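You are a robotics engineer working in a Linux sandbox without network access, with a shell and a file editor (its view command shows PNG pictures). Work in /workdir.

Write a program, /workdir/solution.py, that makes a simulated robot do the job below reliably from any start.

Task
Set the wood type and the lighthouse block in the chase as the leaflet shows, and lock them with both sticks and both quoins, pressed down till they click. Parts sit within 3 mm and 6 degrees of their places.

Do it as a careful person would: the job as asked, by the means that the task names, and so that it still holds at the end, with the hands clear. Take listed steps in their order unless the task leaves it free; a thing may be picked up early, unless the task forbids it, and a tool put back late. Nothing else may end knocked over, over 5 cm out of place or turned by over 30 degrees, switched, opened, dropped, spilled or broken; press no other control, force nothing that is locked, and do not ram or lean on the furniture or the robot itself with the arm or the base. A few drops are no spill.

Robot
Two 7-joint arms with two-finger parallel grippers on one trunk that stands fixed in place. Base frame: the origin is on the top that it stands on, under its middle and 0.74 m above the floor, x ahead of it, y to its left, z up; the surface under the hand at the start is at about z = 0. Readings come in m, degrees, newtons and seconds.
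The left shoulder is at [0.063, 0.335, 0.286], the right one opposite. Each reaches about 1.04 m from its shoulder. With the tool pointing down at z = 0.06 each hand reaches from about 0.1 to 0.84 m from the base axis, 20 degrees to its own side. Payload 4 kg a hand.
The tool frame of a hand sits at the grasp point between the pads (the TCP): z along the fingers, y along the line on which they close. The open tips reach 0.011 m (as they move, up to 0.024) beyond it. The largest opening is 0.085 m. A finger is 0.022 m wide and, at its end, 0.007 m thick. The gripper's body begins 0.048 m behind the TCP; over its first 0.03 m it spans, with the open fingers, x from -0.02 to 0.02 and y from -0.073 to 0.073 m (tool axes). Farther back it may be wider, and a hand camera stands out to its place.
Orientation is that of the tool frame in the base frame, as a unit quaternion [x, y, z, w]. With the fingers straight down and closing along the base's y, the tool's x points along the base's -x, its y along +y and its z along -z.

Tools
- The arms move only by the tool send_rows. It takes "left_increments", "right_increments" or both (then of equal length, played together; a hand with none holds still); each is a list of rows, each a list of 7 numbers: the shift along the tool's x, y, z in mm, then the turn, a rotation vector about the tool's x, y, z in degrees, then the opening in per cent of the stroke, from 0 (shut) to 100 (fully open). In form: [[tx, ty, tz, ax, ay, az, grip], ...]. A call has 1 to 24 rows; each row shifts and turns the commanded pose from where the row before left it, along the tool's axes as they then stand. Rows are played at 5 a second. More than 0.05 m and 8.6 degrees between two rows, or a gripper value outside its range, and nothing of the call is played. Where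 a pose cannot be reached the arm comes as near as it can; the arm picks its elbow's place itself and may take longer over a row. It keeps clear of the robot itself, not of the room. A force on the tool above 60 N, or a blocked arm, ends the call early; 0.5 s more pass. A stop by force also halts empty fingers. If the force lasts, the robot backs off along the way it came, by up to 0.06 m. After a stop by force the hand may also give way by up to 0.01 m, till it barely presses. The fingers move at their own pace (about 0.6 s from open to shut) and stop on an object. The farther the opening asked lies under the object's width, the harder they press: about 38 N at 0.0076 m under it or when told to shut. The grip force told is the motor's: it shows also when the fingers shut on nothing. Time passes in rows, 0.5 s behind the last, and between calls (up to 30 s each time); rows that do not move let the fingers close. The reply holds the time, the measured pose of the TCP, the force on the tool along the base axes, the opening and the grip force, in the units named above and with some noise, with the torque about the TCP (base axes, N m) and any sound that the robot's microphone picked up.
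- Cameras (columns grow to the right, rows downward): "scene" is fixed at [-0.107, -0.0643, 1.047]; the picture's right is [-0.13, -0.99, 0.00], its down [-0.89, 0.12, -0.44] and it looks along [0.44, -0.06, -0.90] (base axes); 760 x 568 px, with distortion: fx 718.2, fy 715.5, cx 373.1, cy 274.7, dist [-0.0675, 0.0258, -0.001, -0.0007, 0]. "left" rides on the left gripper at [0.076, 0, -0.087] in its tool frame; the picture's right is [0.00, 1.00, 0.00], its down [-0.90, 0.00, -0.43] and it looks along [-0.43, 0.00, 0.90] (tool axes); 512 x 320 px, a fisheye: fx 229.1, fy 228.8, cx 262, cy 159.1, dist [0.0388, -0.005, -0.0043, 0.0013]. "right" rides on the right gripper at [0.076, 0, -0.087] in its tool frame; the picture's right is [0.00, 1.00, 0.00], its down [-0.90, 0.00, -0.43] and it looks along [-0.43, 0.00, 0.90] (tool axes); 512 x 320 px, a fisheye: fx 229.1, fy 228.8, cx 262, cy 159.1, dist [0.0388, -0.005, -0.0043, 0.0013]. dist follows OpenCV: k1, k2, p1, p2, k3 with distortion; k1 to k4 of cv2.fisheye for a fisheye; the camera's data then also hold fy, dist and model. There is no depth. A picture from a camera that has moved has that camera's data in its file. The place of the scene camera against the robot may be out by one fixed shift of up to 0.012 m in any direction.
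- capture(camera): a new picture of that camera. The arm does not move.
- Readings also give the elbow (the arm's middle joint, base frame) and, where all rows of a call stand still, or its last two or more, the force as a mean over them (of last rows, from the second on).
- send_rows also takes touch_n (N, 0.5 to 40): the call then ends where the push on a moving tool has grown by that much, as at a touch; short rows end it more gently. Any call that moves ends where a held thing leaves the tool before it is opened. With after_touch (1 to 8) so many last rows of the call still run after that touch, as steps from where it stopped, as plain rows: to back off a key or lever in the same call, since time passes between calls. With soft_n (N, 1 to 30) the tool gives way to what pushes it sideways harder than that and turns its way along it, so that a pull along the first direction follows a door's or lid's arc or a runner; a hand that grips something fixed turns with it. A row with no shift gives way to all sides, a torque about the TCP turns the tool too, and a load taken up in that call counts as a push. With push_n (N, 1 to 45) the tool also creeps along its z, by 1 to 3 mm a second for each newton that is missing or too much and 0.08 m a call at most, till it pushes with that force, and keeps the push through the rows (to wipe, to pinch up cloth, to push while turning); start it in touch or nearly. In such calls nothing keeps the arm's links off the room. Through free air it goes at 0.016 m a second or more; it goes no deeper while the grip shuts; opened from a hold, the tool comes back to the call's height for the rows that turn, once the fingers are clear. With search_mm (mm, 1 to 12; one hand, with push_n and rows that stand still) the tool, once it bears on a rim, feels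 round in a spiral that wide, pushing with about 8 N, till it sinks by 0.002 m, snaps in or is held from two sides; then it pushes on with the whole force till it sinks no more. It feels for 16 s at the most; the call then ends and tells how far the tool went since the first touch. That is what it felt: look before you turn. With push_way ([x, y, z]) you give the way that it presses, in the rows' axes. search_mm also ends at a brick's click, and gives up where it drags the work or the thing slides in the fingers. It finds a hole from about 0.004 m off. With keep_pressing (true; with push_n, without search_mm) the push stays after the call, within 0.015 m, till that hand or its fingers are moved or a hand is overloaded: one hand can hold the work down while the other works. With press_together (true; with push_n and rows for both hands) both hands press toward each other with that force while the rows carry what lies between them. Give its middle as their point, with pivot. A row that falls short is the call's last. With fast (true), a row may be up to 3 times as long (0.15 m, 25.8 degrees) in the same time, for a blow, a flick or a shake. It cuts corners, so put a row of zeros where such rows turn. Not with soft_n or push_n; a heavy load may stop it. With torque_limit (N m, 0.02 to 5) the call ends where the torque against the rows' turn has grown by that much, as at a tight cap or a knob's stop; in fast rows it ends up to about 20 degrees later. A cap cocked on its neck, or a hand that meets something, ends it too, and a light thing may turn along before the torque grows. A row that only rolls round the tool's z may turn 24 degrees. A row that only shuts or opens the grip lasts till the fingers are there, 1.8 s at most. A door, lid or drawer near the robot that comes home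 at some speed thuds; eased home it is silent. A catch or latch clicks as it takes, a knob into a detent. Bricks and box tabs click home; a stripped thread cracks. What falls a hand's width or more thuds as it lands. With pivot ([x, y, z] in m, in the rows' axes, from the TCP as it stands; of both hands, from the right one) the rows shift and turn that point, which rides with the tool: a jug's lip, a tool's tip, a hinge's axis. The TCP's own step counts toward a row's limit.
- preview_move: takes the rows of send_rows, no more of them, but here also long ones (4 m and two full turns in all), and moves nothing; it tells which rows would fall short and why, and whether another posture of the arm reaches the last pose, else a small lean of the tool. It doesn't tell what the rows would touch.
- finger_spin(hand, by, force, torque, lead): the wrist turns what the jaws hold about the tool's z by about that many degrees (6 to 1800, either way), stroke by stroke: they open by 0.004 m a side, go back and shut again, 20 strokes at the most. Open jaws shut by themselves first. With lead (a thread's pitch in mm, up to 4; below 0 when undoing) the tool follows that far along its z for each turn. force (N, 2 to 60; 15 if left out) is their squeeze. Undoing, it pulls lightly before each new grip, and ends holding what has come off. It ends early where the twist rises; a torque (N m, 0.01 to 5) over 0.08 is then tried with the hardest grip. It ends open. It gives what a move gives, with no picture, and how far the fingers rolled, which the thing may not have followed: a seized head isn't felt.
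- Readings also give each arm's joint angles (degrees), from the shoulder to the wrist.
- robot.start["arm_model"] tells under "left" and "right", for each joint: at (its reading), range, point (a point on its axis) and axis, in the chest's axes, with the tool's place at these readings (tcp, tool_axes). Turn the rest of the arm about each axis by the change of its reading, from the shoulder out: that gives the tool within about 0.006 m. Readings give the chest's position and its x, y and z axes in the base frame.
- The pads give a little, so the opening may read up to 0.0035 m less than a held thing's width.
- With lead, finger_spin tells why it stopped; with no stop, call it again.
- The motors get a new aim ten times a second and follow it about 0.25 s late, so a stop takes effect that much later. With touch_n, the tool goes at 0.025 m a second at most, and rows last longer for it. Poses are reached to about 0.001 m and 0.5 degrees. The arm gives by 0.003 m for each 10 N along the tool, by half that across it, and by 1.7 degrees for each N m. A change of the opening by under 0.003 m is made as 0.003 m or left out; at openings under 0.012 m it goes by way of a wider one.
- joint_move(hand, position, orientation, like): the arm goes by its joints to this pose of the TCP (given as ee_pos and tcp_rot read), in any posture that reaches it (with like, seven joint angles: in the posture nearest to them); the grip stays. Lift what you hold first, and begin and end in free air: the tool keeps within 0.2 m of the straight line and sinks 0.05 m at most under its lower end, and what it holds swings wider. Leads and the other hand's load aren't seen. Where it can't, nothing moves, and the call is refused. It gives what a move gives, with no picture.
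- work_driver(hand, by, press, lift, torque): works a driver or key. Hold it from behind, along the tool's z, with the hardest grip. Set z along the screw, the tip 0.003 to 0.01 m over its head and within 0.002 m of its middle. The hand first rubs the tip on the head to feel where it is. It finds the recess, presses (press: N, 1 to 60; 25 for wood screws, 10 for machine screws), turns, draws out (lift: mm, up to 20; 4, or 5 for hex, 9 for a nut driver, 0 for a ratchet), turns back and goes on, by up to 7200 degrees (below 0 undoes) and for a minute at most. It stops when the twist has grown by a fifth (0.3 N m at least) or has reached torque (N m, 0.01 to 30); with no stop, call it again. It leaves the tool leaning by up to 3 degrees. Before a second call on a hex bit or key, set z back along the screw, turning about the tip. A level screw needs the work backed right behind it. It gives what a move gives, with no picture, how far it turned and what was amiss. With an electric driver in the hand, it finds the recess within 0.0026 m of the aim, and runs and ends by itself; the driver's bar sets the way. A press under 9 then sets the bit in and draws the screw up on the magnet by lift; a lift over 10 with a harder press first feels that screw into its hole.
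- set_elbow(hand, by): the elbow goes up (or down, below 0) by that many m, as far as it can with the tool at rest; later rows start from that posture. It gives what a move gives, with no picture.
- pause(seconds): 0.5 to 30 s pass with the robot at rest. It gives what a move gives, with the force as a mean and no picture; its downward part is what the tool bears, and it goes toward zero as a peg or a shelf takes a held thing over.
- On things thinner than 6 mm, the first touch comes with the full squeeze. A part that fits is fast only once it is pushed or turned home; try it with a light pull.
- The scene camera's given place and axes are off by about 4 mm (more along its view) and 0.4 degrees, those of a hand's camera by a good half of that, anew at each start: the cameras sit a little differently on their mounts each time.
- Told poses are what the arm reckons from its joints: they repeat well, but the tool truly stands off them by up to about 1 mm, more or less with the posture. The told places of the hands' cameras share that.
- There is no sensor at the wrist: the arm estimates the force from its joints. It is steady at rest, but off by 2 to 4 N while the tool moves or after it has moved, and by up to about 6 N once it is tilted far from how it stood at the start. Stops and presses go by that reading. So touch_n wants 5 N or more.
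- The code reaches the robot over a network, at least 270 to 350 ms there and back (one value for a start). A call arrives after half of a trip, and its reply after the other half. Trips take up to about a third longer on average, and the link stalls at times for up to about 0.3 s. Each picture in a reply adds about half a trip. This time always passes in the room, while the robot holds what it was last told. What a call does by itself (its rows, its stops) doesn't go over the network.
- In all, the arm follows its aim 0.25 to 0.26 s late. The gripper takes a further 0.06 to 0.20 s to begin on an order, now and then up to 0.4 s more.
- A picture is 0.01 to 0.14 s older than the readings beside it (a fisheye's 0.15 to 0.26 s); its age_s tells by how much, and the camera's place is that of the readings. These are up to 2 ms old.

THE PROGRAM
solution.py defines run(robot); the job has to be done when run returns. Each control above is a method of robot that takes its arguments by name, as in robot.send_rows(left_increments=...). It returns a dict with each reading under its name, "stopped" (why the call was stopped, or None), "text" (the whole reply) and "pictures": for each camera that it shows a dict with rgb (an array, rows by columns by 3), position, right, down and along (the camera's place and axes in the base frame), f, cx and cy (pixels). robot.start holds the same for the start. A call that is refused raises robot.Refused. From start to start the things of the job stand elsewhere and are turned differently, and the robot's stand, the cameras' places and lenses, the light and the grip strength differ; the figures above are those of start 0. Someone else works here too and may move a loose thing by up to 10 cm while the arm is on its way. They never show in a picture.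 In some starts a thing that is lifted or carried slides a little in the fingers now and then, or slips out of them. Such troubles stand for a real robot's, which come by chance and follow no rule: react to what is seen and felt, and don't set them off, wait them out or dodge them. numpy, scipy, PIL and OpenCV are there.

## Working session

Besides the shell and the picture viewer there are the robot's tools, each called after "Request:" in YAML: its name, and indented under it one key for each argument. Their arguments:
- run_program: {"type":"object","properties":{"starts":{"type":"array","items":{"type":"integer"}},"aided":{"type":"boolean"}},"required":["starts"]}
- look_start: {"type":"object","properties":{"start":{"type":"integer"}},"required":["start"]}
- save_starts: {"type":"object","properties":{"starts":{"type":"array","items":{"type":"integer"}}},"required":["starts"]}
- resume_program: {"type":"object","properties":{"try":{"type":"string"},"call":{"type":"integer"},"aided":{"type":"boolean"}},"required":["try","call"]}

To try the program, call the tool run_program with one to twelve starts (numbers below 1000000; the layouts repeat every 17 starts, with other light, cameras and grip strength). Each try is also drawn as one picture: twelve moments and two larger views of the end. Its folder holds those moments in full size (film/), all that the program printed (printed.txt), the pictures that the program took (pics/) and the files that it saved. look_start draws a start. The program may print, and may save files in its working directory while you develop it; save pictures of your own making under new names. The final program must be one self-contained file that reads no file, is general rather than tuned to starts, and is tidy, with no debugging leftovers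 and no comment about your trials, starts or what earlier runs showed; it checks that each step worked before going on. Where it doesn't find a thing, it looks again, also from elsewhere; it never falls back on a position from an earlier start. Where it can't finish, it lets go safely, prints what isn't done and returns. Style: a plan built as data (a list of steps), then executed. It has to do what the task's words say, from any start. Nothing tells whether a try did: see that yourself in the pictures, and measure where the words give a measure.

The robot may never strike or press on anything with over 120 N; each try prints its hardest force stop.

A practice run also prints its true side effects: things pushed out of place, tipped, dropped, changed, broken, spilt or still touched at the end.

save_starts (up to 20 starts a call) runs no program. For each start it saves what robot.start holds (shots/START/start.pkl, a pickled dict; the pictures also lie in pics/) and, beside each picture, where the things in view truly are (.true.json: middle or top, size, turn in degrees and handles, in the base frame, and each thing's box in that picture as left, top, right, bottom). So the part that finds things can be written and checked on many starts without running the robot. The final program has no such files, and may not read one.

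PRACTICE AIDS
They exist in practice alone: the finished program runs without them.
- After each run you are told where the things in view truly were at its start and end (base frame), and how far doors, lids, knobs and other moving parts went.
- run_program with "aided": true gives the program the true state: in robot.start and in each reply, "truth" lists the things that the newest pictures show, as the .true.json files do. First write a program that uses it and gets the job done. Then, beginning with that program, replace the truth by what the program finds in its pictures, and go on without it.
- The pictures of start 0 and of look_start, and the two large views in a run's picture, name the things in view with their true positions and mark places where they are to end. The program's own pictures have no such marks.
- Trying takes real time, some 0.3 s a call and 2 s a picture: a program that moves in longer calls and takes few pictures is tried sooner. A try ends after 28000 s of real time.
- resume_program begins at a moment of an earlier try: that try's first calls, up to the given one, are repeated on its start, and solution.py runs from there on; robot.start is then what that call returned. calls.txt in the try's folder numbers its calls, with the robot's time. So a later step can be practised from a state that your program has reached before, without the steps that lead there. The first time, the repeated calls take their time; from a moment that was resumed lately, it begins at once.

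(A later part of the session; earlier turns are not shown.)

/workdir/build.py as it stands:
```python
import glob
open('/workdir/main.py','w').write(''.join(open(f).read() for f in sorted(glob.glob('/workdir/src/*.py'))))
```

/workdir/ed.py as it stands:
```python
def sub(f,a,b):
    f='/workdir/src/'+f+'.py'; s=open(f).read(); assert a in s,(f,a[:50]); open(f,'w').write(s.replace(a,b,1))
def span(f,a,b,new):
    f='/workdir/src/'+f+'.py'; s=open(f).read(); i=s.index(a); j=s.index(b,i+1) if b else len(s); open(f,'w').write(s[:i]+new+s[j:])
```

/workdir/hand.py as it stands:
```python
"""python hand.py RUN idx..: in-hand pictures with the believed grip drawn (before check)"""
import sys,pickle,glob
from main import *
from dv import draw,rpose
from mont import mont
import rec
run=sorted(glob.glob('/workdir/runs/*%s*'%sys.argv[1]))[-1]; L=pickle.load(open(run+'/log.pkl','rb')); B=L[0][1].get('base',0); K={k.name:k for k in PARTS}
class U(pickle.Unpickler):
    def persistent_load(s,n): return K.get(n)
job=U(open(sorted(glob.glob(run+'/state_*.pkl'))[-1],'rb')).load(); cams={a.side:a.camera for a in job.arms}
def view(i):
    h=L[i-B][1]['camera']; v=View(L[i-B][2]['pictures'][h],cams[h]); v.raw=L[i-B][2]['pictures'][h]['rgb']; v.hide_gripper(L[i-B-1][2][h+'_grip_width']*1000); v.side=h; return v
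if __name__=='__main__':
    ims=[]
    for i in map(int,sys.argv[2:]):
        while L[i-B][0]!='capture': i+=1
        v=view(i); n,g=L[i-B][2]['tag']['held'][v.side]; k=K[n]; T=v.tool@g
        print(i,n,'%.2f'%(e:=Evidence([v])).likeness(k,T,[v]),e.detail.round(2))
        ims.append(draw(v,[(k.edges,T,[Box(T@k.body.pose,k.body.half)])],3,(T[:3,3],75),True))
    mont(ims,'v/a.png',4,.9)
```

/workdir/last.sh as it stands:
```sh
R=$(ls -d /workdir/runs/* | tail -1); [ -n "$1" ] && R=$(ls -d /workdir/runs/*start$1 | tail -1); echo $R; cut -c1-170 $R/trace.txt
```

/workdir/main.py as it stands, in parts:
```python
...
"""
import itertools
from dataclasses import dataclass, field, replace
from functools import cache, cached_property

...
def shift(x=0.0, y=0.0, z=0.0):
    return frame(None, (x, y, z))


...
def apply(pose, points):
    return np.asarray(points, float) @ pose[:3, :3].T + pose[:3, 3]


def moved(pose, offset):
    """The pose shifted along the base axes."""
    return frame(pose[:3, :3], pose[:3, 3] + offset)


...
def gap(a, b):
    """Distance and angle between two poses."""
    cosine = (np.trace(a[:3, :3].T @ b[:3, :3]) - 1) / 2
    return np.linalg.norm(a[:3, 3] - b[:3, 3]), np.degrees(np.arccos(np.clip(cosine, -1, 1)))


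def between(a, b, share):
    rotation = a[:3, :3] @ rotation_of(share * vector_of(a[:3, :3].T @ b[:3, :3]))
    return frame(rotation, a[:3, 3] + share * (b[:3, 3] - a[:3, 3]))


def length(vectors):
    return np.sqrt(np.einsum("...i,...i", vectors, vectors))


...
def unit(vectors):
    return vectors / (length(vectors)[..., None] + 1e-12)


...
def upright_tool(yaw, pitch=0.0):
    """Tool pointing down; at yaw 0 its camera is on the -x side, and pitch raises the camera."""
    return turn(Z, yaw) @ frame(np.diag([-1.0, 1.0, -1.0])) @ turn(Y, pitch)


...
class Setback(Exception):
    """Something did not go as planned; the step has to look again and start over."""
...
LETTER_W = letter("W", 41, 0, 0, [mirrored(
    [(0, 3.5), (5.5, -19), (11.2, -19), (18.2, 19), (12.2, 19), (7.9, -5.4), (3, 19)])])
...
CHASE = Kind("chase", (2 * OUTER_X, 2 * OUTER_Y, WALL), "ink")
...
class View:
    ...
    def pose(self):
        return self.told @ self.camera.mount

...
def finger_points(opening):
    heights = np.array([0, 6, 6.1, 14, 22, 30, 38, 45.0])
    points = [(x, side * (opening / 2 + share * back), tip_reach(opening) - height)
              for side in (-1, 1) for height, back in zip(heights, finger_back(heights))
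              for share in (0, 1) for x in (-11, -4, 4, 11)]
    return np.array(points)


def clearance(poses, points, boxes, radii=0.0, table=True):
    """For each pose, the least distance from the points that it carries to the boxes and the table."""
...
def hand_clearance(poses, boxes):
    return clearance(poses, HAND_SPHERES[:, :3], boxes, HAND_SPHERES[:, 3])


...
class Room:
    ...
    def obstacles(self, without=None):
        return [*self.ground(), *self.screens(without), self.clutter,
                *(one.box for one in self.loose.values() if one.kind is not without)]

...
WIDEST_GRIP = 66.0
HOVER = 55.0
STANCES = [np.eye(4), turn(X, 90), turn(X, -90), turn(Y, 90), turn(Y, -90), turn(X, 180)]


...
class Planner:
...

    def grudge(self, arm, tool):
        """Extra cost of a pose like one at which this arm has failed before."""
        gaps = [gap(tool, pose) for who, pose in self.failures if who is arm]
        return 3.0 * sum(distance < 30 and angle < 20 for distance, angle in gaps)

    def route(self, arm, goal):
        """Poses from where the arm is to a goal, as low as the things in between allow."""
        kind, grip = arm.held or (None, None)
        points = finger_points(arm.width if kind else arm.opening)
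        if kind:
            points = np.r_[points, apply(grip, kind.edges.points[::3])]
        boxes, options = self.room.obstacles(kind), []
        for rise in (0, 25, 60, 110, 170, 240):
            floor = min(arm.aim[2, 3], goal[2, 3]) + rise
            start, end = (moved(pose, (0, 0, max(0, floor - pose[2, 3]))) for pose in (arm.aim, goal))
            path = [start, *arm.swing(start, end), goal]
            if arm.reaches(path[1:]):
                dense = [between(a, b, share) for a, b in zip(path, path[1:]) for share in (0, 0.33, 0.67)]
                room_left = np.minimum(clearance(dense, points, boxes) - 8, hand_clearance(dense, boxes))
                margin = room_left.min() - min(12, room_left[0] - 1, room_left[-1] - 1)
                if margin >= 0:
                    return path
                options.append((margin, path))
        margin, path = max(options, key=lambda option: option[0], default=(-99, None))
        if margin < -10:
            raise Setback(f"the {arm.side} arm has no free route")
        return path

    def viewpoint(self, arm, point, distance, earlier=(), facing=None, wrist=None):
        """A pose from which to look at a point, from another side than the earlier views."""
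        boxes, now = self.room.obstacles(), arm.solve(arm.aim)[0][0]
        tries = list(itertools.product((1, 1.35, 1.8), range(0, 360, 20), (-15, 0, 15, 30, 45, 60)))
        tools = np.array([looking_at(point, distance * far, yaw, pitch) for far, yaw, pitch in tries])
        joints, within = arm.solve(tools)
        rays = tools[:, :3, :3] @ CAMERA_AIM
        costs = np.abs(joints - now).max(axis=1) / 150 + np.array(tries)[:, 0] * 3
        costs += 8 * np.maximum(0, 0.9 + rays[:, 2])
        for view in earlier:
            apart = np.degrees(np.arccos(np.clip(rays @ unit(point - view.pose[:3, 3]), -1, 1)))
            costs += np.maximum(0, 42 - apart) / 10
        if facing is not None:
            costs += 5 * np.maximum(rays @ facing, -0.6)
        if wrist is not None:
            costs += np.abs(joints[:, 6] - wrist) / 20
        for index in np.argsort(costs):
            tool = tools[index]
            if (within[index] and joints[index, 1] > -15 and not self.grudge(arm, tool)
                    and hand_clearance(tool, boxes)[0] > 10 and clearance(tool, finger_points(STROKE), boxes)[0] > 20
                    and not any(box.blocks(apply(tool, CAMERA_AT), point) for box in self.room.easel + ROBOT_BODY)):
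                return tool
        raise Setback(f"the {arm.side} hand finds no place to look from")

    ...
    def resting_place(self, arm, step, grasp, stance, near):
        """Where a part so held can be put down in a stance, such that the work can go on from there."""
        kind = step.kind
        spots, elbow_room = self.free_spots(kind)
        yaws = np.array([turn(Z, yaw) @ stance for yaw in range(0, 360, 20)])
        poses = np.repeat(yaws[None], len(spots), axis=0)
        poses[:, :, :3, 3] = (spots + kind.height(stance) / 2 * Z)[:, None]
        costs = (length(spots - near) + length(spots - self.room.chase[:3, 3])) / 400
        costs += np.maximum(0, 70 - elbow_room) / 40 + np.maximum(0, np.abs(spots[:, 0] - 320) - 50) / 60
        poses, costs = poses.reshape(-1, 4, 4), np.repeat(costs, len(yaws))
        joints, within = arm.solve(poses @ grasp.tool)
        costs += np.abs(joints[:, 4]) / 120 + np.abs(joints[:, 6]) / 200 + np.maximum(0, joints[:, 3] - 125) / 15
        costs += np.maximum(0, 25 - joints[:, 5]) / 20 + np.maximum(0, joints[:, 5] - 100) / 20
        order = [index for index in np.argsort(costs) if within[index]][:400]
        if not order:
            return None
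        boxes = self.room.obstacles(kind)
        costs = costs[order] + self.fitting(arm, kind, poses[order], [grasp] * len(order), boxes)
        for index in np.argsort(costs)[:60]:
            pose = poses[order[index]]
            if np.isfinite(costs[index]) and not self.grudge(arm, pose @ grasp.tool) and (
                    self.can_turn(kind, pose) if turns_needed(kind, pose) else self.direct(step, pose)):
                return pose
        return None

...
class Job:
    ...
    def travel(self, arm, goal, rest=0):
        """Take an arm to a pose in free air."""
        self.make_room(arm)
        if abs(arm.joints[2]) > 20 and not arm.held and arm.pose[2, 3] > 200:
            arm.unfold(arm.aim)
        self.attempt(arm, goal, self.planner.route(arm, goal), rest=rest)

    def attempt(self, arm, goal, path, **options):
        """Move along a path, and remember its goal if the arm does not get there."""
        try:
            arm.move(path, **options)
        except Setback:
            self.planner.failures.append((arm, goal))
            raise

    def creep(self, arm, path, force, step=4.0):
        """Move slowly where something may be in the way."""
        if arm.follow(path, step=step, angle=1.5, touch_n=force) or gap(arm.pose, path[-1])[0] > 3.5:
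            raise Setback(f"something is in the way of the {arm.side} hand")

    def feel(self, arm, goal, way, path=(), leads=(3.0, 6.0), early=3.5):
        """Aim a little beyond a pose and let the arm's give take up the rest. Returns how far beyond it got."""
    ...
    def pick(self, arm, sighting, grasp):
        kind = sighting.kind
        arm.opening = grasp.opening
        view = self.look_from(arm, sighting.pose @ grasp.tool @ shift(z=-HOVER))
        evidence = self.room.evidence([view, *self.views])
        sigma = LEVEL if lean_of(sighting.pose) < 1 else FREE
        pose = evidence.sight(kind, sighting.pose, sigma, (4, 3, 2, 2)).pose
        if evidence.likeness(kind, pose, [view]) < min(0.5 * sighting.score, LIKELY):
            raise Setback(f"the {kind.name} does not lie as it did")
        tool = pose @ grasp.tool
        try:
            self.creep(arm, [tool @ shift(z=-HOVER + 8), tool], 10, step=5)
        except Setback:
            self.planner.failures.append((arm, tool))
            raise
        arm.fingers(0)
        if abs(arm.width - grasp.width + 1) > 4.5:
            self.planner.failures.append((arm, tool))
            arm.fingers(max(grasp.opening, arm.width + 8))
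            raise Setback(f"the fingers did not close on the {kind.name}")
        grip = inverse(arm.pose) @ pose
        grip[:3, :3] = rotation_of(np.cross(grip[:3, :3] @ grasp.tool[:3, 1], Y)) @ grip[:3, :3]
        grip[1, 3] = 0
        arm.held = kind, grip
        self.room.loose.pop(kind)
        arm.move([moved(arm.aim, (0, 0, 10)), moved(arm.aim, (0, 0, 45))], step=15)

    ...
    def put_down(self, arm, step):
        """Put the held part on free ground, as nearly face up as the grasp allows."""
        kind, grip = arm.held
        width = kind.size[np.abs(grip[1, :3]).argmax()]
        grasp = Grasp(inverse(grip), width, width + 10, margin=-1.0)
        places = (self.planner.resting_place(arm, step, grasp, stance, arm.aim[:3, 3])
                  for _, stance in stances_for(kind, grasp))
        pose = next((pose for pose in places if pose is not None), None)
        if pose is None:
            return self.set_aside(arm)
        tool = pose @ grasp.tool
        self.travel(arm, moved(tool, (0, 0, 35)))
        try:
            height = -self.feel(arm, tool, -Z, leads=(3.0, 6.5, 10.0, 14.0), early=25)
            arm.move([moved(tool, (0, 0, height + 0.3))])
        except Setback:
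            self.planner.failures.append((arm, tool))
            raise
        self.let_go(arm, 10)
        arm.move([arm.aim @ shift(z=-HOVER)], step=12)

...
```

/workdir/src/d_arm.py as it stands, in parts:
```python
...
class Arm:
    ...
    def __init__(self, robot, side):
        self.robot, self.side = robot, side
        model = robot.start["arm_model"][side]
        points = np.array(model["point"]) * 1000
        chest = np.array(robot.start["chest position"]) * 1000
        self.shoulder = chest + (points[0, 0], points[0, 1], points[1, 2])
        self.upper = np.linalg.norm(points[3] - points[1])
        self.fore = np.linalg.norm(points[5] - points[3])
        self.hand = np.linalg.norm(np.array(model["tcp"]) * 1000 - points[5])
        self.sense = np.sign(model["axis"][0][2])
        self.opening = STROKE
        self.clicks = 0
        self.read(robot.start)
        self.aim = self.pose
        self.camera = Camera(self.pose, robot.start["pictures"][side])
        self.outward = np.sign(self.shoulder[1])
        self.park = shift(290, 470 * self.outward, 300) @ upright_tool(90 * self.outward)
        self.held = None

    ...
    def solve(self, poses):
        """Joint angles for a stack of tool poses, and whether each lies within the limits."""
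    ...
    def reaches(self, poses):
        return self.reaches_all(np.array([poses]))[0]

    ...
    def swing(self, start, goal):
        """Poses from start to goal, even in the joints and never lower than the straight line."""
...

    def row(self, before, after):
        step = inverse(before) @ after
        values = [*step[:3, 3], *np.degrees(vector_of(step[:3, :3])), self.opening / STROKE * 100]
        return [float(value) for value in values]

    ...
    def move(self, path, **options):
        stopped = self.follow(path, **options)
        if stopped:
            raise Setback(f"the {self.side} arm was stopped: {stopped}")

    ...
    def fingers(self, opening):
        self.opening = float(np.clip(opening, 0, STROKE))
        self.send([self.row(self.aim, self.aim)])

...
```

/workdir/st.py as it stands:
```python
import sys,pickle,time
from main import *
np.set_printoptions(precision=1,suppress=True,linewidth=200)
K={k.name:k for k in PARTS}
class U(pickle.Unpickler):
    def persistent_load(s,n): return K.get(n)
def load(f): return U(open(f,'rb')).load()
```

Request:
run_program:
  starts: [1,2,5]
  aided: true

```text
start 1: the program ran to its end; ended at 1141 s after 461 calls; force stops 0; side effects: none; picture: runs/013_start1/film.png
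truly, at the start (base frame, m): iron chase middle [0.296, -0.147, 0.01], turned 14.0 degrees; letter w block middle [0.191, 0.127, 0.019], turned 35.0 degrees; letter o block middle [0.308, 0.296, 0.021], turned 124.0 degrees; letter l block middle [0.402, 0.189, 0.021], turned -123.0 degrees; letter e block middle [0.226, 0.279, 0.021], turned -135.0 degrees; letter d block middle [0.297, 0.169, 0.021], turned -20.0 degrees; letter i block middle [0.385, 0.265, 0.021], turned -109.0 degrees; letter t block middle [0.2, 0.208, 0.021], turned -51.0 degrees; lighthouse block middle [0.416, -0.322, 0.021], turned 7.0 degrees; short stick middle [0.225, -0.327, 0.019], turned -112.0 degrees; long stick middle [0.205, -0.414, 0.018], turned 10.0 degrees; short quoin middle [0.381, -0.465, 0.016], turned 166.0 degrees; long quoin middle [0.289, -0.318, 0.016], turned 135.0 degrees; type board middle [0.317, 0.188, 0.005], turned -85.0 degrees; forme leaflet middle [0.596, -0.212, 0.133], turned -95.0 degrees; furniture board middle [0.34, -0.4, 0.005], turned -90.0 degrees
truly, at the end (base frame, m): iron chase middle [0.296, -0.147, 0.01], turned 14.0 degrees; letter w block middle [0.221, -0.129, 0.018], turned 14.0 degrees; letter o block middle [0.255, -0.12, 0.018], turned 14.0 degrees; letter l block middle [0.281, -0.114, 0.018], turned 14.0 degrees; letter e block middle [0.223, -0.173, 0.018], turned 14.0 degrees; letter d block middle [0.249, -0.167, 0.018], turned 14.0 degrees; letter i block middle [0.269, -0.162, 0.018], turned -166.0 degrees; letter t block middle [0.289, -0.157, 0.018], turned 14.0 degrees; lighthouse block middle [0.325, -0.126, 0.018], turned 14.0 degrees; short stick middle [0.359, -0.118, 0.016], turned -76.0 degrees; long stick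 middle [0.299, -0.186, 0.016], turned 14.0 degrees; short quoin middle [0.374, -0.114, 0.017], turned -167.0 degrees; long quoin middle [0.295, -0.201, 0.017], turned 14.0 degrees; blue t-shirt middle [0.331, 0.438, 0.032], its own corners (two of the hem, then the upper outer ends) [[0.335, 0.359, 0.001], [0.327, 0.431, 0.001], [0.429, 0.487, 0.001], [0.254, 0.383, 0.001]], the middle of its top edge [0.353, 0.522, 0.005], 21% lying open; furniture board middle [0.34, -0.4, 0.005], turned -90.0 degrees; yellow cloth middle [0.327, -0.725, 0.021], its own corners [[0.269, -0.7, 0.001], [0.299, -0.81, 0.001], [0.358, -0.815, 0.001], [0.422, -0.613, 0.002]], 27% lying open
Setback: the left arm was stopped: stopped in row 12 (left hand): the 
Setback: the left arm was stopped: stopped in row 9 (left hand): the h
The forme is set and locked.
calls 462 t 1138 cpu 66

start 2: the program ran to its end; ended at 712 s after 229 calls; force stops 0; side effects: none; picture: runs/013_start2/film.png
truly, at the start (base frame, m): iron chase middle [0.292, -0.065, 0.01], turned -15.0 degrees; letter w block middle [0.197, 0.273, 0.021], turned -125.0 degrees; letter o block middle [0.234, 0.368, 0.021], turned -44.0 degrees; letter l block middle [0.357, 0.171, 0.021], turned 179.0 degrees; letter e block middle [0.284, 0.262, 0.021], turned -62.0 degrees; letter d block middle [0.186, 0.189, 0.019], turned 121.0 degrees; letter i block middle [0.456, 0.224, 0.018], turned -53.0 degrees; letter t block middle [0.277, 0.201, 0.021], turned -54.0 degrees; lighthouse block middle [0.403, -0.275, 0.021], turned 69.0 degrees; short stick middle [0.409, -0.381, 0.019], turned 119.0 degrees; long stick middle [0.236, -0.276, 0.019], turned -76.0 degrees; short quoin middle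 [0.336, -0.387, 0.016], turned 22.0 degrees; long quoin middle [0.313, -0.314, 0.016], turned 82.0 degrees; forme leaflet middle [0.604, -0.022, 0.133], turned -89.0 degrees; furniture board middle [0.34, -0.3, 0.005], turned -90.0 degrees; yellow cloth middle [0.327, -0.625, 0.021], its own corners [[0.269, -0.6, 0.001], [0.299, -0.71, 0.001], [0.358, -0.715, 0.001], [0.422, -0.513, 0.002]], 27% lying open
truly, at the end (base frame, m): iron chase middle [0.308, -0.009, 0.01], turned -14.0 degrees; letter w block middle [0.25, 0.041, 0.018], turned -14.0 degrees; letter o block middle [0.234, 0.368, 0.021], turned -44.0 degrees; letter l block middle [0.357, 0.171, 0.021], turned 179.0 degrees; letter e block middle [0.284, 0.262, 0.021], turned -62.0 degrees; letter d block middle [0.186, 0.189, 0.019], turned 121.0 degrees; letter i block middle [0.456, 0.224, 0.018], turned -53.0 degrees; letter t block middle [0.277, 0.201, 0.021], turned -54.0 degrees; lighthouse block middle [0.403, -0.275, 0.021], turned 69.0 degrees; short stick middle [0.409, -0.381, 0.019], turned 119.0 degrees; long stick middle [0.236, -0.276, 0.019], turned -76.0 degrees; short quoin middle [0.336, -0.387, 0.016], turned 22.0 degrees; long quoin middle [0.313, -0.314, 0.016], turned 82.0 degrees; blue t-shirt middle [0.331, 0.538, 0.032], its own corners (two of the hem, then the upper outer ends) [[0.335, 0.459, 0.001], [0.327, 0.531, 0.001], [0.429, 0.587, 0.001], [0.254, 0.483, 0.001]], the middle of its top edge [0.353, 0.622, 0.005], 21% lying open; yellow cloth middle [0.327, -0.625, 0.021], its own corners [[0.269, -0.6, 0.001], [0.299, -0.71, 0.001], [0.358, -0.715, 0.001], [0.422, -0.513, 0.002]], 27% lying open; furniture board middle [0.34, -0.3, 0.005], turned -90.0 degrees
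Setback: the chase is not where it was.
Setback: the right arm was stopped: the arm fell short.
Setback: the right arm was stopped: the arm fell short.
Setback: the right arm was stopped: the arm fell short.
Setback: the right arm was stopped: the arm fell short.
Setback: the right arm was stopped: the arm fell short.
Setback: the right arm was stopped: the arm fell short.
Setback: the right arm was stopped: the arm fell short.
Setback: the right arm was stopped: the arm fell short.
Setback: the right arm was stopped: the arm fell short.
Setback: the right arm was stopped: the arm fell short.
Setback: the right arm was stopped: the arm fell short.
Setback: the right arm was stopped: the arm fell short.
Setback: the right arm was stopped: the arm fell short.
Setback: the right arm was stopped: the arm fell short.
Not done: letter O, letter L, letter E, letter D, letter I, letter T, 
calls 230 t 564 cpu 51

start 5: the program ran to its end; ended at 192 s after 67 calls; force stops 0; side effects: none; picture: runs/013_start5/film.png
truly, at the start (base frame, m): iron chase middle [0.245, -0.197, 0.01], turned 12.0 degrees; letter w block middle [0.408, 0.152, 0.02], turned 37.0 degrees; letter o block middle [0.212, 0.249, 0.021], turned 121.0 degrees; letter l block middle [0.316, 0.208, 0.021], turned -95.0 degrees; letter e block middle [0.177, 0.059, 0.021], turned 145.0 degrees; letter d block middle [0.333, 0.159, 0.021], turned 2.0 degrees; letter i block middle [0.124, 0.239, 0.007], turned 153.0 degrees; letter t block middle [0.163, 0.172, 0.021], turned -116.0 degrees; lighthouse block middle [0.35, -0.388, 0.021], turned 90.0 degrees; short stick middle [0.142, -0.429, 0.007], turned -80.0 degrees; long stick middle [0.417, -0.472, 0.018], turned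 -27.0 degrees; short quoin middle [0.224, -0.506, 0.016], turned -21.0 degrees; long quoin middle [0.242, -0.362, 0.016], turned 128.0 degrees; forme leaflet middle [0.532, -0.165, 0.133], turned -90.0 degrees; furniture board middle [0.29, -0.45, 0.005], turned -90.0 degrees; yellow cloth middle [0.277, -0.775, 0.021], its own corners [[0.219, -0.75, 0.001], [0.249, -0.86, 0.001], [0.308, -0.865, 0.001], [0.372, -0.663, 0.002]], 27% lying open
truly, at the end (base frame, m): iron chase middle [0.245, -0.197, 0.01], turned 12.0 degrees; letter w block middle [0.408, 0.152, 0.02], turned 37.0 degrees; letter o block middle [0.212, 0.249, 0.021], turned 121.0 degrees; letter e block middle [0.177, 0.059, 0.021], turned 145.0 degrees; letter d block middle [0.333, 0.159, 0.021], turned 2.0 degrees; letter i block middle [0.124, 0.239, 0.007], turned 153.0 degrees; letter t block middle [0.163, 0.172, 0.021], turned -116.0 degrees; lighthouse block middle [0.35, -0.388, 0.021], turned 90.0 degrees; short stick middle [0.142, -0.429, 0.007], turned -80.0 degrees; long stick middle [0.417, -0.472, 0.018], turned -27.0 degrees; short quoin middle [0.224, -0.506, 0.016], turned -21.0 degrees; long quoin middle [0.242, -0.362, 0.016], turned 128.0 degrees; forme leaflet middle [0.532, -0.165, 0.133], turned -90.0 degrees; furniture board middle [0.29, -0.45, 0.005], turned -90.0 degrees; type board middle [0.278, 0.145, 0.005], turned -88.0 degrees; yellow cloth middle [0.277, -0.775, 0.021], its own corners [[0.219, -0.75, 0.001], [0.249, -0.86, 0.001], [0.308, -0.865, 0.001], [0.372, -0.663, 0.002]], 27% lying open
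Setback: the left arm has no free route.
Setback: the left arm has no free route.
Setback: the left arm has no free route.
Setback: the left arm has no free route.
Setback: the left arm has no free route.
Setback: the left arm has no free route.
Setback: the left arm has no free route.
Setback: the left arm has no free route.
Setback: the left arm has no free route.
Setback: the left arm has no free route.
Setback: the left arm has no free route.
Setback: the left arm has no free route.
Setback: the left arm has no free route.
Setback: the left arm has no free route.
Setback: the left arm has no free route.
Setback: the left arm has no free route.
Setback: the left arm has no free route.
Not done: letter W, letter O, letter L, letter E, letter D, letter I, 
calls 68 t 155 cpu 32
```

```bash
cd /workdir; ls -la --time-style=full-iso runs/013_start*/trace.txt runs/013_start*/state_*.pkl | awk '{print $7,$9}' | sed -n '1,4p;15,40p'; bash last.sh 1
```

```text
07:38:07.340533142 runs/013_start1/state_112.pkl
07:40:43.373739443 runs/013_start1/state_166.pkl
07:42:11.924911854 runs/013_start1/state_203.pkl
07:43:00.492216757 runs/013_start1/state_225.pkl
07:37:23.298924643 runs/013_start2/state_89.pkl
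07:43:32.244215331 runs/013_start2/trace.txt
07:36:11.417317723 runs/013_start5/state_50.pkl
07:36:43.580233683 runs/013_start5/trace.txt
/workdir/runs/013_start1
26-38 calibrate_camera 
38-51 calibrate_camera 
51-51 find_loose L0.43 T0.50 lb0.44 ls0.55 E0.52 D0.52 ss0.55 sq0.63 O0.64 lq0.63 I0.41 W0.33 t=104
51-55 inspect W 0.61 [191. 127.  19.] lean 17 turns 0
55-63 pick right w 40.8/41.0 tz -0.96
   grip 0.44 [-0.7 -0.1 -0.3] [-0.  0.  0.]
   chase 0.86 [0.4 0.1] yaw 0.28
  felt [ 0.  0. -1.] 3.0 -0.1
  felt [-0.2  1.   0. ] 3.0 -0.2
63-71 insert 
  felt [-1.  -0.2 -0. ] 3.0 0.4
71-75 shove 
   chase 0.81 [-0.6 -0.4] yaw -0.12
  home? letter W [-0.3  0.6  0. ] 0.0 0.73
51-77 do W True t=165
77-80 inspect O 0.70 [309. 297.  20.] lean 0 turns 0
80-86 pick left w 29.9/30.0 tz -1.00
86-87 insert SETBACK
Setback: the left arm was stopped: stopped in row 12 (left hand): the held thing left the tool; the commanded pose is now the measured one.
89-93 inspect O 0.67 [365.  71.  17.] lean 17 turns 0
93-98 pick left w 29.9/30.0 tz -0.96
   grip 0.36 [-0.5  0.1 -0.2] [0.1 0.  0. ]
   chase 0.73 [0.  0.8] yaw -0.33
  felt [ 0.  0. -1.] 3.0 0.4
  felt [-0.2  1.   0. ] 3.0 -0.1
98-106 insert 
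  felt [-1.  -0.2 -0. ] 3.0 0.3
106-110 shove 
   chase 0.77 [-0.1 -0.6] yaw 0.32
  home? letter O [ 0.1  0.3 -0. ] 0.1 0.66
77-112 do O True t=239
112-114 inspect L 0.78 [402. 189.  20.] lean 0 turns 0
114-119 pick left w 22.9/23.0 tz -1.00
119-120 insert SETBACK
Setback: the left arm was stopped: stopped in row 9 (left hand): the held thing left the tool; the commanded pose is now the measured one.
122-132 inspect L 0.39 [400.  86.  20.] lean 0 turns 1
132-137 pick left w 43.9/44.0 tz -0.71
  felt [-0. -0. -1.] 3.0 0.8
137-142 put_down 
142-144 inspect L 0.61 [311.  19.  11.] lean 0 turns 0
144-151 pick right w 22.9/23.0 tz -1.00
   grip 0.32 [-0.3 -0.1 -0.1] [-0.   0.1 -0. ]
   chase 0.76 [0.  0.5] yaw 0.10
  felt [ 0.  0. -1.] 3.0 -0.3
  felt [-0.2  1.   0. ] 3.0 0.0
151-160 insert 
  felt [-1.  -0.2 -0. ] 3.0 0.0
160-164 shove 
   chase 0.83 [ 0.2 -0.9] yaw -0.03
  home? letter L [-0.4  0.5 -0. ] 0.0 0.71
112-166 do L True t=395
166-169 inspect E 0.70 [226. 280.  20.] lean 0 turns 0
169-174 pick left w 24.7/25.0 tz -0.97
  felt [-0. -0. -1.] 3.0 -0.1
174-179 put_down 
179-181 inspect E 0.79 [270.  20.  11.] lean 0 turns 0
181-187 pick left w 24.7/25.0 tz -1.00
   grip 0.09 [-0.6 -0.  -0.3] [-0.   0.1 -0. ]
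   chase 0.71 [-0.2  0.4] yaw -0.24
  felt [ 0.  0. -1.] 3.0 -0.1
  felt [-0.2  1.   0. ] 3.0 -0.5
187-197 insert 
  felt [-1.  -0.2 -0. ] 3.0 0.4
197-201 shove 
   chase 0.68 [ 0.6 -0.6] yaw -0.04
  home? letter E [-0.7 -0.5 -0. ] 0.1 0.76
166-203 do E True t=484
203-205 inspect D 0.63 [297. 169.  20.] lean 0 turns 0
205-211 pick left w 28.1/28.0 tz -1.00
   grip 0.39 [-0.   0.   0.1] [-0.   0.1 -0. ]
   chase 0.68 [-0.7  0.4] yaw -0.04
  felt [ 0.  0. -1.] 3.0 -0.2
  felt [-0.2  1.   0. ] 3.0 0.7
211-219 insert 
  felt [-1.  -0.2 -0. ] 3.0 0.3
219-223 shove 
   chase 0.73 [0.  0.3] yaw 0.08
  home? letter D [-0.6 -0.7 -0. ] 0.0 0.7
203-225 do D True t=533
225-227 inspect I 0.70 [385. 266.  21.] lean 0 turns 0
227-232 pick left w 14.3/14.5 tz -1.00
   grip 0.25 [-0.1  0.  -0. ] [ 0.  0. -0.]
   chase 0.71 [ 0.1 -0.1] yaw 0.07
  felt [ 0.  0. -1.] 3.0 0.1
  felt [-0.2  1.   0. ] 3.0 0.4
232-240 insert 
  felt [-1.  -0.2 -0. ] 3.0 0.7
240-244 shove 
   chase 0.72 [-0.2 -0.3] yaw 0.11
  home? letter I [-0.3 -0.9 -0. ] 0.3 0.55
225-246 do I True t=581
246-248 inspect T 0.76 [200. 208.  20.] lean 0 turns 0
248-257 pick right w 26.5/26.5 tz -1.00
   grip 0.38 [-0.5 -0.  -0.2] [-0.   0.2 -0. ]
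   chase 0.87 [ 0.4 -0. ] yaw 0.12
  felt [ 0.  0. -1.] 3.0 -0.1
  felt [-0.2  1.   0. ] 3.0 -0.0
257-265 insert 
  felt [-1.  -0.2 -0. ] 3.0 1.0
265-269 shove 
   chase 0.76 [-0.6  0.2] yaw 0.00
  home? letter T [-0.4 -0.4 -0. ] 0.0 0.73
246-271 do T True t=640
271-273 inspect lb 0.66 [ 416. -321.   20.] lean 0 turns 0
273-278 pick right w 55.9/56.0 tz -1.00
   grip 0.73 [-0.  -0.  -0.1] [ 0.  -0.1 -0. ]
   chase 0.83 [-0.2  0.4] yaw 0.04
  felt [ 0.  0. -1.] 3.0 0.1
  felt [-0.2  1.   0. ] 3.0 0.4
278-286 insert 
  felt [-1.  -0.2 -0. ] 3.0 0.1
286-290 shove 
   chase 0.77 [ 0.2 -0.6] yaw 0.07
  home? lighthouse block [-0.3  0.2 -0. ] 0.2 0.66
271-292 do lb True t=688
292-296 inspect ls 0.49 [ 204. -413.   18.] lean 6 turns 0
296-301 pick right w 14.0/14.0 tz -0.91
  felt [-0. -0. -1.] 3.0 -0.6
301-307 put_down 
307-312 inspect ls 0.75 [292. 181.  18.] lean 0 turns 0
312-318 pick left w 14.0/14.0 tz -1.00
   grip 0.60 [-0.1 -0.   0. ] [-0.  -0.1 -0. ]
   chase 0.69 [-0.2  0.7] yaw -0.38
  felt [ 0.  0. -1.] 3.0 -0.2
  felt [-0.2  1.   0. ] 3.0 0.5
  felt [-1.  -0.2 -0. ] 3.0 -1.3
318-327 insert 
  press long stick -0.19 0
  press long stick -0.0 0
327-335 press True
   chase 0.75 [ 0.7 -0.1] yaw -0.10
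  home? long stick [ 0.  -0.8 -0. ] 0.0 0.48
292-337 do ls True t=801
337-341 inspect ss 0.74 [ 224. -326.   18.] lean 0 turns 0
341-349 pick left w 14.0/14.0 tz -1.00
   grip 0.58 [0.1 0.  0.1] [0. 0. 0.]
   chase 0.66 [-0.2  0.3] yaw 0.25
  felt [ 0.  0. -1.] 3.0 0.1
  felt [-1.  -0.2 -0. ] 3.0 1.2
  felt [ 0.2 -1.  -0. ] 3.0 0.8
349-358 insert 
  press short stick -0.0 0
358-362 press True
   chase 0.69 [ 0.3 -0.8] yaw -0.10
  home? short stick [-1.4 -0.5  0. ] 0.3 0.69
337-364 do ss True t=867
364-370 inspect lq 0.83 [ 289. -318.   17.] lean 0 turns 1
370-375 pick right w 55.9/56.0 tz -0.87
  felt [-0. -0. -1.] 3.0 -1.2
375-381 put_down 
381-383 inspect lq 0.76 [270.  20.  11.] lean 0 turns 0
383-391 pick left w 14.0/14.0 tz -1.00
   grip 0.36 [ 0. -0.  0.] [-0.  0. -0.]
   chase 0.75 [0.6 0.7] yaw -0.15
  felt [ 0.  0. -1.] 3.0 0.0
  felt [-0.2  1.   0. ] 3.0 1.2
  felt [-1.  -0.2 -0. ] 3.0 0.1
391-400 insert 
  press long quoin -0.01 1
400-404 press True
   chase 0.81 [ 0.1 -0.2] yaw 0.09
  home? long quoin [-0.7 -0.5  0. ] 0.2 0.72
364-406 do lq True t=984
406-412 inspect sq 0.78 [ 380. -464.   16.] lean 0 turns 1
412-417 pick right w 40.0/40.0 tz -1.00
  felt [-0. -0. -1.] 3.0 -0.1
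417-422 put_down 
422-426 inspect sq 0.76 [ 370. -480.   16.] lean 0 turns 1
426-431 pick right w 40.0/40.0 tz -0.87
  felt [-0. -0. -1.] 3.0 1.1
431-436 put_down 
436-438 inspect sq 0.62 [ 369. -419.   20.] lean 0 turns 0
438-443 pick right w 14.0/14.0 tz -1.00
   grip 0.39 [ 0.2 -0.   1.3] [-0.  -1.1 -0. ]
   chase 0.74 [-1.3 -0.2] yaw 0.29
  felt [ 0.  0. -1.] 3.0 -0.2
  felt [-1.  -0.2 -0. ] 3.0 2.1
  felt [-1.  -0.2 -0. ] 6.0 2.8
  felt [ 0.2 -1.  -0. ] 3.0 0.0
443-453 insert 
  press short quoin -0.47 1
453-457 press True
   chase 0.72 [ 0.2 -0.3] yaw 0.02
  home? short quoin [ 0.5  0.1 -0. ] 0.5 0.6
406-459 do sq True t=1131
The forme is set and locked.
```

```bash
cd /workdir && bash last.sh 2 | head -60; bash last.sh 5 | head -30
```

```text
/workdir/runs/013_start2
26-38 calibrate_camera SETBACK
Setback: the chase is not where it was.
62-75 calibrate_camera 
75-89 calibrate_camera 
89-89 find_loose E0.59 W0.56 ss0.59 T0.53 L0.46 O0.62 D0.43 sq0.62 ls0.62 lq0.58 lb0.29 I0.20 t=195
89-91 inspect W 0.62 [197. 273.  21.] lean 0 turns 0
91-99 pick right w 41.2/41.0 tz -1.00
   grip 0.50 [-0.6  0.1  1.8] [ 0.   1.1 -0. ]
   chase 0.84 [0.1 0.9] yaw -0.03
  felt [ 0.  0. -1.] 3.0 -2.2
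  felt [0.2 1.  0. ] 3.0 0.9
99-107 insert 
  felt [-1.   0.2 -0. ] 3.0 0.8
107-111 shove 
   chase 0.85 [-0.4 -0.5] yaw -0.07
  home? letter W [-0.2  0.6  0. ] 0.0 0.75
89-113 do W True t=270
113-118 inspect O 0.82 [234. 368.  20.] lean 0 turns 0
118-121 pick SETBACK
Setback: the right arm was stopped: the arm fell short.
122-126 inspect O 0.66 [234. 367.  20.] lean 0 turns 0
126-129 pick SETBACK
Setback: the right arm was stopped: the arm fell short.
130-134 inspect O 0.82 [234. 368.  21.] lean 0 turns 0
134-137 pick SETBACK
Setback: the right arm was stopped: the arm fell short.
138-142 inspect O 0.64 [234. 367.  20.] lean 0 turns 0
142-145 pick SETBACK
Setback: the right arm was stopped: the arm fell short.
146-150 inspect O 0.82 [234. 367.  20.] lean 0 turns 0
150-153 pick SETBACK
Setback: the right arm was stopped: the arm fell short.
154-158 inspect O 0.82 [234. 368.  20.] lean 0 turns 0
158-161 pick SETBACK
Setback: the right arm was stopped: the arm fell short.
162-166 inspect O 0.65 [234. 367.  20.] lean 0 turns 0
166-169 pick SETBACK
Setback: the right arm was stopped: the arm fell short.
170-174 inspect O 0.81 [234. 368.  20.] lean 0 turns 0
174-177 pick SETBACK
Setback: the right arm was stopped: the arm fell short.
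178-182 inspect O 0.68 [234. 367.  21.] lean 0 turns 0
182-185 pick SETBACK
Setback: the right arm was stopped: the arm fell short.
186-190 inspect O 0.81 [234. 367.  20.] lean 0 turns 0
190-193 pick SETBACK
Setback: the right arm was stopped: the arm fell short.
194-198 inspect O 0.82 [234. 368.  20.] lean 0 turns 0
198-201 pick SETBACK
Setback: the right arm was stopped: the arm fell short.
202-206 inspect O 0.68 [234. 367.  20.] lean 0 turns 0
206-209 pick SETBACK
Setback: the right arm was stopped: the arm fell short.
210-214 inspect O 0.82 [234. 368.  20.] lean 0 turns 0
214-218 pick SETBACK
Setback: the right arm was stopped: the arm fell short.
219-223 inspect O 0.67 [234. 367.  20.] lean 0 turns 0
223-226 pick SETBACK
Setback: the right arm was stopped: the arm fell short.
/workdir/runs/013_start5
26-37 calibrate_camera 
37-50 calibrate_camera 
50-50 find_loose T0.50 E0.48 D0.57 lb0.53 L0.61 ls0.46 sq0.55 O0.59 lq0.58 W0.40 ss0.39 I0.31 t=123
50-50 inspect SETBACK
Setback: the left arm has no free route.
51-51 inspect SETBACK
Setback: the left arm has no free route.
52-52 inspect SETBACK
Setback: the left arm has no free route.
53-53 inspect SETBACK
Setback: the left arm has no free route.
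54-54 inspect SETBACK
Setback: the left arm has no free route.
55-55 inspect SETBACK
Setback: the left arm has no free route.
56-56 inspect SETBACK
Setback: the left arm has no free route.
57-57 inspect SETBACK
Setback: the left arm has no free route.
58-58 inspect SETBACK
Setback: the left arm has no free route.
59-59 inspect SETBACK
Setback: the left arm has no free route.
60-60 inspect SETBACK
Setback: the left arm has no free route.
61-61 inspect SETBACK
Setback: the left arm has no free route.
62-62 inspect SETBACK
Setback: the left arm has no free route.
```

```bash
cd /workdir
python lg.py 013_start2 117 122 b; python - <<'E'
import pickle
L=pickle.load(open('/workdir/runs/013_start2/log.pkl','rb'))
for i in (119,120,121):
    r=L[i][2]; print(i,r['stopped'],[l for l in r['text'].split('\n') if not l.startswith(('left','right_','chest','t:'))], r['right_joint angles'],r['right_elbow'],r['left_ee_pos'],r['left_elbow'],r['tag']['aim']['right'][:3,3])
E
python lg.py 013_start5 44 53 b; python - <<'E'
from st import *
job=load('/workdir/runs/013_start5/state_50.pkl'); P=job.planner; room=job.room
arm=job.arms[0]; print(arm.aim, arm.joints, arm.solve(arm.aim)); print(room.easel[0].pose,room.chase[:3,3])
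goal=P.viewpoint(arm,room.loose[LETTER_W].centre,170); print(goal[:3,3],arm.solve(goal))
boxes=room.obstacles()
print(hand_clearance([arm.aim,goal],boxes))
for rise in (0,25,60,110,170,240):
    floor=min(arm.aim[2,3],goal[2,3])+rise
    start,end=(moved(p,(0,0,max(0,floor-p[2,3]))) for p in (arm.aim,goal))
    path=[start,*arm.swing(start,end),goal]
    print(rise,arm.solve(path)[1].astype(int),hand_clearance(path,boxes))
E
```

```text
117 l 11 tip [260.5 411.6  75.8]  y-120 zx [ -7.3 -13.0] w85.2 F [-1.3  0.3  0.2]  
118 capture
119 l 8 tip [290.0 470.2 289.5]  y-90 zx [ 0.2 -0.1] w85.2 F [-1.0  0.4  0.9]  
120 r 24 tip [479.0 178.7 170.4]  y-166 zx [0.1 0.0] w43.6 F [ 0.5 -0.9 -0.7]  
121 r 14 tip [317.1 327.2 100.7]  y-143 zx [-0.1 -0.1] w43.6 F [ 0.0 -1.1 -0.6]  
122 r 5 tip [316.3 327.3 110.7]  y-143 zx [-0.1 -0.0] w43.6 F [ 0.6 -0.9 -1.5]  
119 None [] [-22.4, -4.6, 8.4, 112.3, 0.7, 72.1, 120.6] [0.0271, -0.3221, 0.7051] [0.29, 0.4702, 0.3001] [0.0301, 0.319, 0.705] [ 290. -470.  300.]
120 None ["right joints allow a turn about the tool's z of: [330.0, -40.0]"] [44.3, 56.7, -21.3, 38.8, 17.8, 86.5, 136.4] [0.315, -0.089, 0.519] [0.2899, 0.4702, 0.2998] [0.0309, 0.3199, 0.7051] [ 290. -470.  300.]
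121 None ['right hand out of reach, approached as far as the arm can: row 8 (row 8: the arm would meet the other arm; short by 0.03 m and 3.0 degrees)', "right joints allow a turn about the tool's z of: [30.0, -30.0]"] [65.0, 70.2, -22.6, 21.5, 21.2, 90.0, 144.1] [0.2319, 0.026, 0.4312] [0.2899, 0.4702, 0.2998] [0.0309, 0.3199, 0.7051] [ 290. -470.  300.]
44 l 24 tip [ 242.7 -187.4   87.6]  y-80 zx [-2.6 14.5] w85.3 F [ 0.6 -1.1 -0.3]  
45 l 3 tip [ 242.8 -187.4   87.6]  y-80 zx [-2.6 14.5] w85.3 F [ 0.6 -1.2 -0.5]  
46 capture
47 l 23 tip [ 232.6 -201.0  126.8]  y-160 zx [13.8  4.7] w85.3 F [ 0.5 -0.2 -0.2]  
48 capture
49 l 15 tip [ 308.9 -219.9   55.3]  y160 zx [-26.9   9.8] w85.3 F [-1.2 -2.1 -1.1]  
50 capture
51 l 8 tip [ 308.9 -220.0   85.8]  y160 zx [-26.8   9.8] w85.3 F [ 0.1 -2.2 -1.0]  
52 l 5 tip [ 308.9 -219.6   95.7]  y160 zx [-26.8   9.8] w85.3 F [ 0.0 -1.9 -1.6]  
53 l 5 tip [ 308.9 -219.5  106.0]  y160 zx [-26.8   9.8] w85.3 F [-0.5 -1.8  0.4]  
[[  -0.8    0.3   -0.5  313.9]
 [   0.3    0.9    0.2 -221.8]
 [   0.5    0.    -0.9   64.5]
 [   0.     0.     0.     1. ]] [ 51.2  82.4 -50.8  17.1  28.8 107.8 132.6] (array([[ 56.6,  78.6,   0. ,  18.2, -18.2, 107.3, 141.5]]), array([ True]))
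[[   0.     0.5   -0.9  596.2]
 [  -1.     0.    -0.  -200.9]
 [   0.     0.9    0.5   87.3]
 [   0.     0.     0.     1. ]] [ 245.1 -196.2   -0.6]
[462.5 152.6  84.7] (array([[ 20.2,  42.3,   0. ,  90.4,  -5.8,  61.5, 163.3]]), array([ True]))
[79.9 17.9]
0 [1 1 1 1 1 1 1 1 1 1 1 1] [ 79.9  56.3  36.9  17.1   0.9 -12.2 -20.5 -23.7 -10.2   3.   17.9  17.9]
25 [1 1 1 1 1 1 1 1 1 1 1 1] [ 93.2  71.2  46.2  25.2   8.   -6.3 -15.6 -19.7  -7.3   7.2  22.7  17.9]
60 [0 1 1 1 1 1 1 1 1 1 1 1] [115.6  87.6  62.4  41.1  23.8   9.3  -0.1  -4.3   3.7  20.8  56.3  17.9]
110 [0 0 0 1 1 1 1 1 1 1 1 1 1] [139.5 115.9  93.6  74.1  55.6  40.1  28.6  21.4  18.9  27.6  44.3  73.1  17.9]
170 [0 0 0 0 1 1 1 1 1 1 1 1] [170.7 152.2 128.6 106.4  87.8  74.3  65.4  60.5  62.   73.9  96.2  17.9]
240 [0 0 0 0 0 0 1 1 1 1 1] [340.5 196.1 169.5 150.7 137.6 126.9 121.5 119.4 118.3 130.8  17.9]
```

```bash
cd /workdir && python - <<'E'
from ed import *
sub('d_arm','self.park = shift(290, 470 * self.outward, 300) @ upright_tool(90 * self.outward)','self.park = shift(200, 590 * self.outward, 310) @ upright_tool(120 * self.outward)')
sub('d_arm','''    def row(self''','''    def drawn_in(self, pose, radius):
        """The pose moved level towards the shoulder, till the wrist is within a radius and within easy reach."""
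        wrist = pose[:3, 3] - self.hand * pose[:3, 2] - self.shoulder
        radius = min(radius, np.sqrt(max(0, (0.98 * (self.upper + self.fore)) ** 2 - wrist[2] ** 2)))
        level = wrist * (1, 1, 0)
        return moved(pose, -unit(level) * max(0, length(level) - radius))

    def row(self''')
span('f_plan','    def grudge','    def viewpoint','''    def grudge(self, arm, tool):
        """Extra cost of a pose near those at which this arm has failed before, most of all if it is turned alike."""
        gaps = [gap(tool, pose) for who, pose in self.failures if who is arm]
        return sum(3.0 if angle < 20 else 0.7 for distance, angle in gaps if distance < 70)

    def route(self, arm, goal):
        """Poses from where the arm is to a goal, as low and direct as the things in between allow."""
        kind, grip = arm.held or (None, None)
        points = finger_points(arm.width if kind else arm.opening)
        if kind:
            points = np.r_[points, apply(grip, kind.edges.points[::3])]
        boxes, options = self.room.obstacles(kind), []
        for rise, radius in DETOURS:
            floor = min(arm.aim[2, 3], goal[2, 3]) + rise
            start, end = (moved(pose, (0, 0, max(0, floor - pose[2, 3]))) for pose in (arm.aim, goal))
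            if rise:
                start, end = arm.drawn_in(start, radius), arm.drawn_in(end, radius)
            path = [start, *arm.swing(start, end), goal]
            if arm.reaches(path[1:]):
                dense = [between(a, b, share) for a, b in zip([arm.aim, *path], path) for share in (0, 0.33, 0.67, 1)]
                room_left = np.minimum(clearance(dense, points, boxes) - 8, hand_clearance(dense, boxes))
                margin = room_left.min() - min(12, room_left[0] - 1, room_left[-1] - 1)
                if margin >= 0:
                    return path
                options.append((margin, path))
        margin, path = max(options, key=lambda option: option[0], default=(-99, None))
        if margin < -10:
            raise Setback(f"the {arm.side} arm has no free route")
        return path

''')
sub('f_plan','''HOVER = 55.0
''','''HOVER = 55.0
DETOURS = [(0, 999), (25, 999), (60, 999), (110, 999), (60, 560), (110, 500), (170, 999), (170, 420), (240, 999)]
''')
sub('f_plan','''        costs += 8 * np.maximum(0, 0.9 + rays[:, 2])
''','''        costs += 8 * np.maximum(0, 0.9 + rays[:, 2]) + np.maximum(0, 35 - joints[:, 3]) / 20
''')
sub('f_plan','joints[index, 1] > -15 and not self.grudge(arm, tool)','joints[index, 1] > -15 and self.grudge(arm, tool) < 3')
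sub('f_plan','np.isfinite(costs[index]) and not self.grudge(arm, pose @ grasp.tool) and (','np.isfinite(costs[index]) and self.grudge(arm, pose @ grasp.tool) < 3 and (')
span('h_job','        self.attempt(arm, goal','    def creep','''        with self.trying(arm, goal):
            arm.move(self.planner.route(arm, goal), rest=rest)

    @contextmanager
    def trying(self, arm, tool):
        """Remember a pose at which an arm fails, so that the next try is a different one."""
        try:
            yield
        except Setback:
            self.planner.failures.append((arm, tool))
            raise

''')
sub('h_job','''        try:
            self.creep(arm, [tool @ shift(z=-HOVER + 8), tool], 10, step=5)
        except Setback:
            self.planner.failures.append((arm, tool))
            raise
        arm.fingers(0)
        if abs(arm.width - grasp.width + 1) > 4.5:
            self.planner.failures.append((arm, tool))
            arm.fingers(max(grasp.opening, arm.width + 8))
            raise Setback(f"the fingers did not close on the {kind.name}")
''','''        with self.trying(arm, tool):
            self.creep(arm, [tool @ shift(z=-HOVER + 8), tool], 10, step=5)
            arm.fingers(0)
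            if abs(arm.width - grasp.width + 1) > 4.5:
                arm.fingers(max(grasp.opening, arm.width + 8))
                raise Setback(f"the fingers did not close on the {kind.name}")
''')
sub('h_job','''        try:
            height = -self.feel(arm, tool, -Z, leads=(3.0, 6.5, 10.0, 14.0), early=25)
            arm.move([moved(tool, (0, 0, height + 0.3))])
        except Setback:
            self.planner.failures.append((arm, tool))
            raise
''','''        with self.trying(arm, tool):
            height = -self.feel(arm, tool, -Z, leads=(3.0, 6.5, 10.0, 14.0), early=25)
            arm.move([moved(tool, (0, 0, height + 0.3))])
''')
sub('a_geom','import itertools\n','import itertools\nfrom contextlib import contextmanager\n')
E
python build.py; python - <<'E'
from st import *
job=load('/workdir/runs/013_start5/state_50.pkl'); P=job.planner; room=job.room
arm=job.arms[0]
goal=P.viewpoint(arm,room.loose[LETTER_W].centre,170)
p=P.route(arm,goal); print(np.array(p)[:,:3,3]); print(arm.upper,arm.fore,arm.hand)
for arm in job.arms:
    for yaw in (90,120,150):
        print(arm.solve(shift(200,590*arm.outward,310)@upright_tool(yaw*arm.outward)))
E
python hand.py 013_start1 187 232; free -m
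```

```text
[[ 302.1 -203.9  174.5]
 [ 343.8 -174.6  176.8]
 [ 381.  -138.9  178.5]
 [ 412.5  -97.5  179.4]
 [ 437.6  -51.5  179.7]
 [ 455.5   -2.2  179.3]
 [ 465.7   49.1  178.3]
 [ 468.   101.2  176.7]
 [ 462.5  152.6  174.5]
 [ 462.5  152.6   84.7]]
420.76407879000317 314.40322835492634 309.50008077543373
(array([[-61.7,  -0.9,  -0. , 107. ,   0. ,  73.9, 151.7]]), array([ True]))
(array([[-61.7,  -0.9,  -0. , 107. ,   0. ,  73.9, 121.7]]), array([ True]))
(array([[-61.7,  -0.9,  -0. , 107. ,   0. ,  73.9,  91.7]]), array([ True]))
(array([[-61.7,  -0.9,  -0. , 107. ,  -0. ,  73.9, 151.7]]), array([ True]))
(array([[-61.7,  -0.9,  -0. , 107. ,  -0. ,  73.9, 121.7]]), array([ True]))
(array([[-61.7,  -0.9,  -0. , 107. ,  -0. ,  73.9,  91.7]]), array([ True]))
191 letter E 0.06 [0.79 0.78 1.   0.19]
234 letter I 0.18 [0.86 0.78 1.   0.61]
               total        used        free      shared  buff/cache   available
Mem:            3984         386        3462          13         356        3598
Swap:              0           0           0
```

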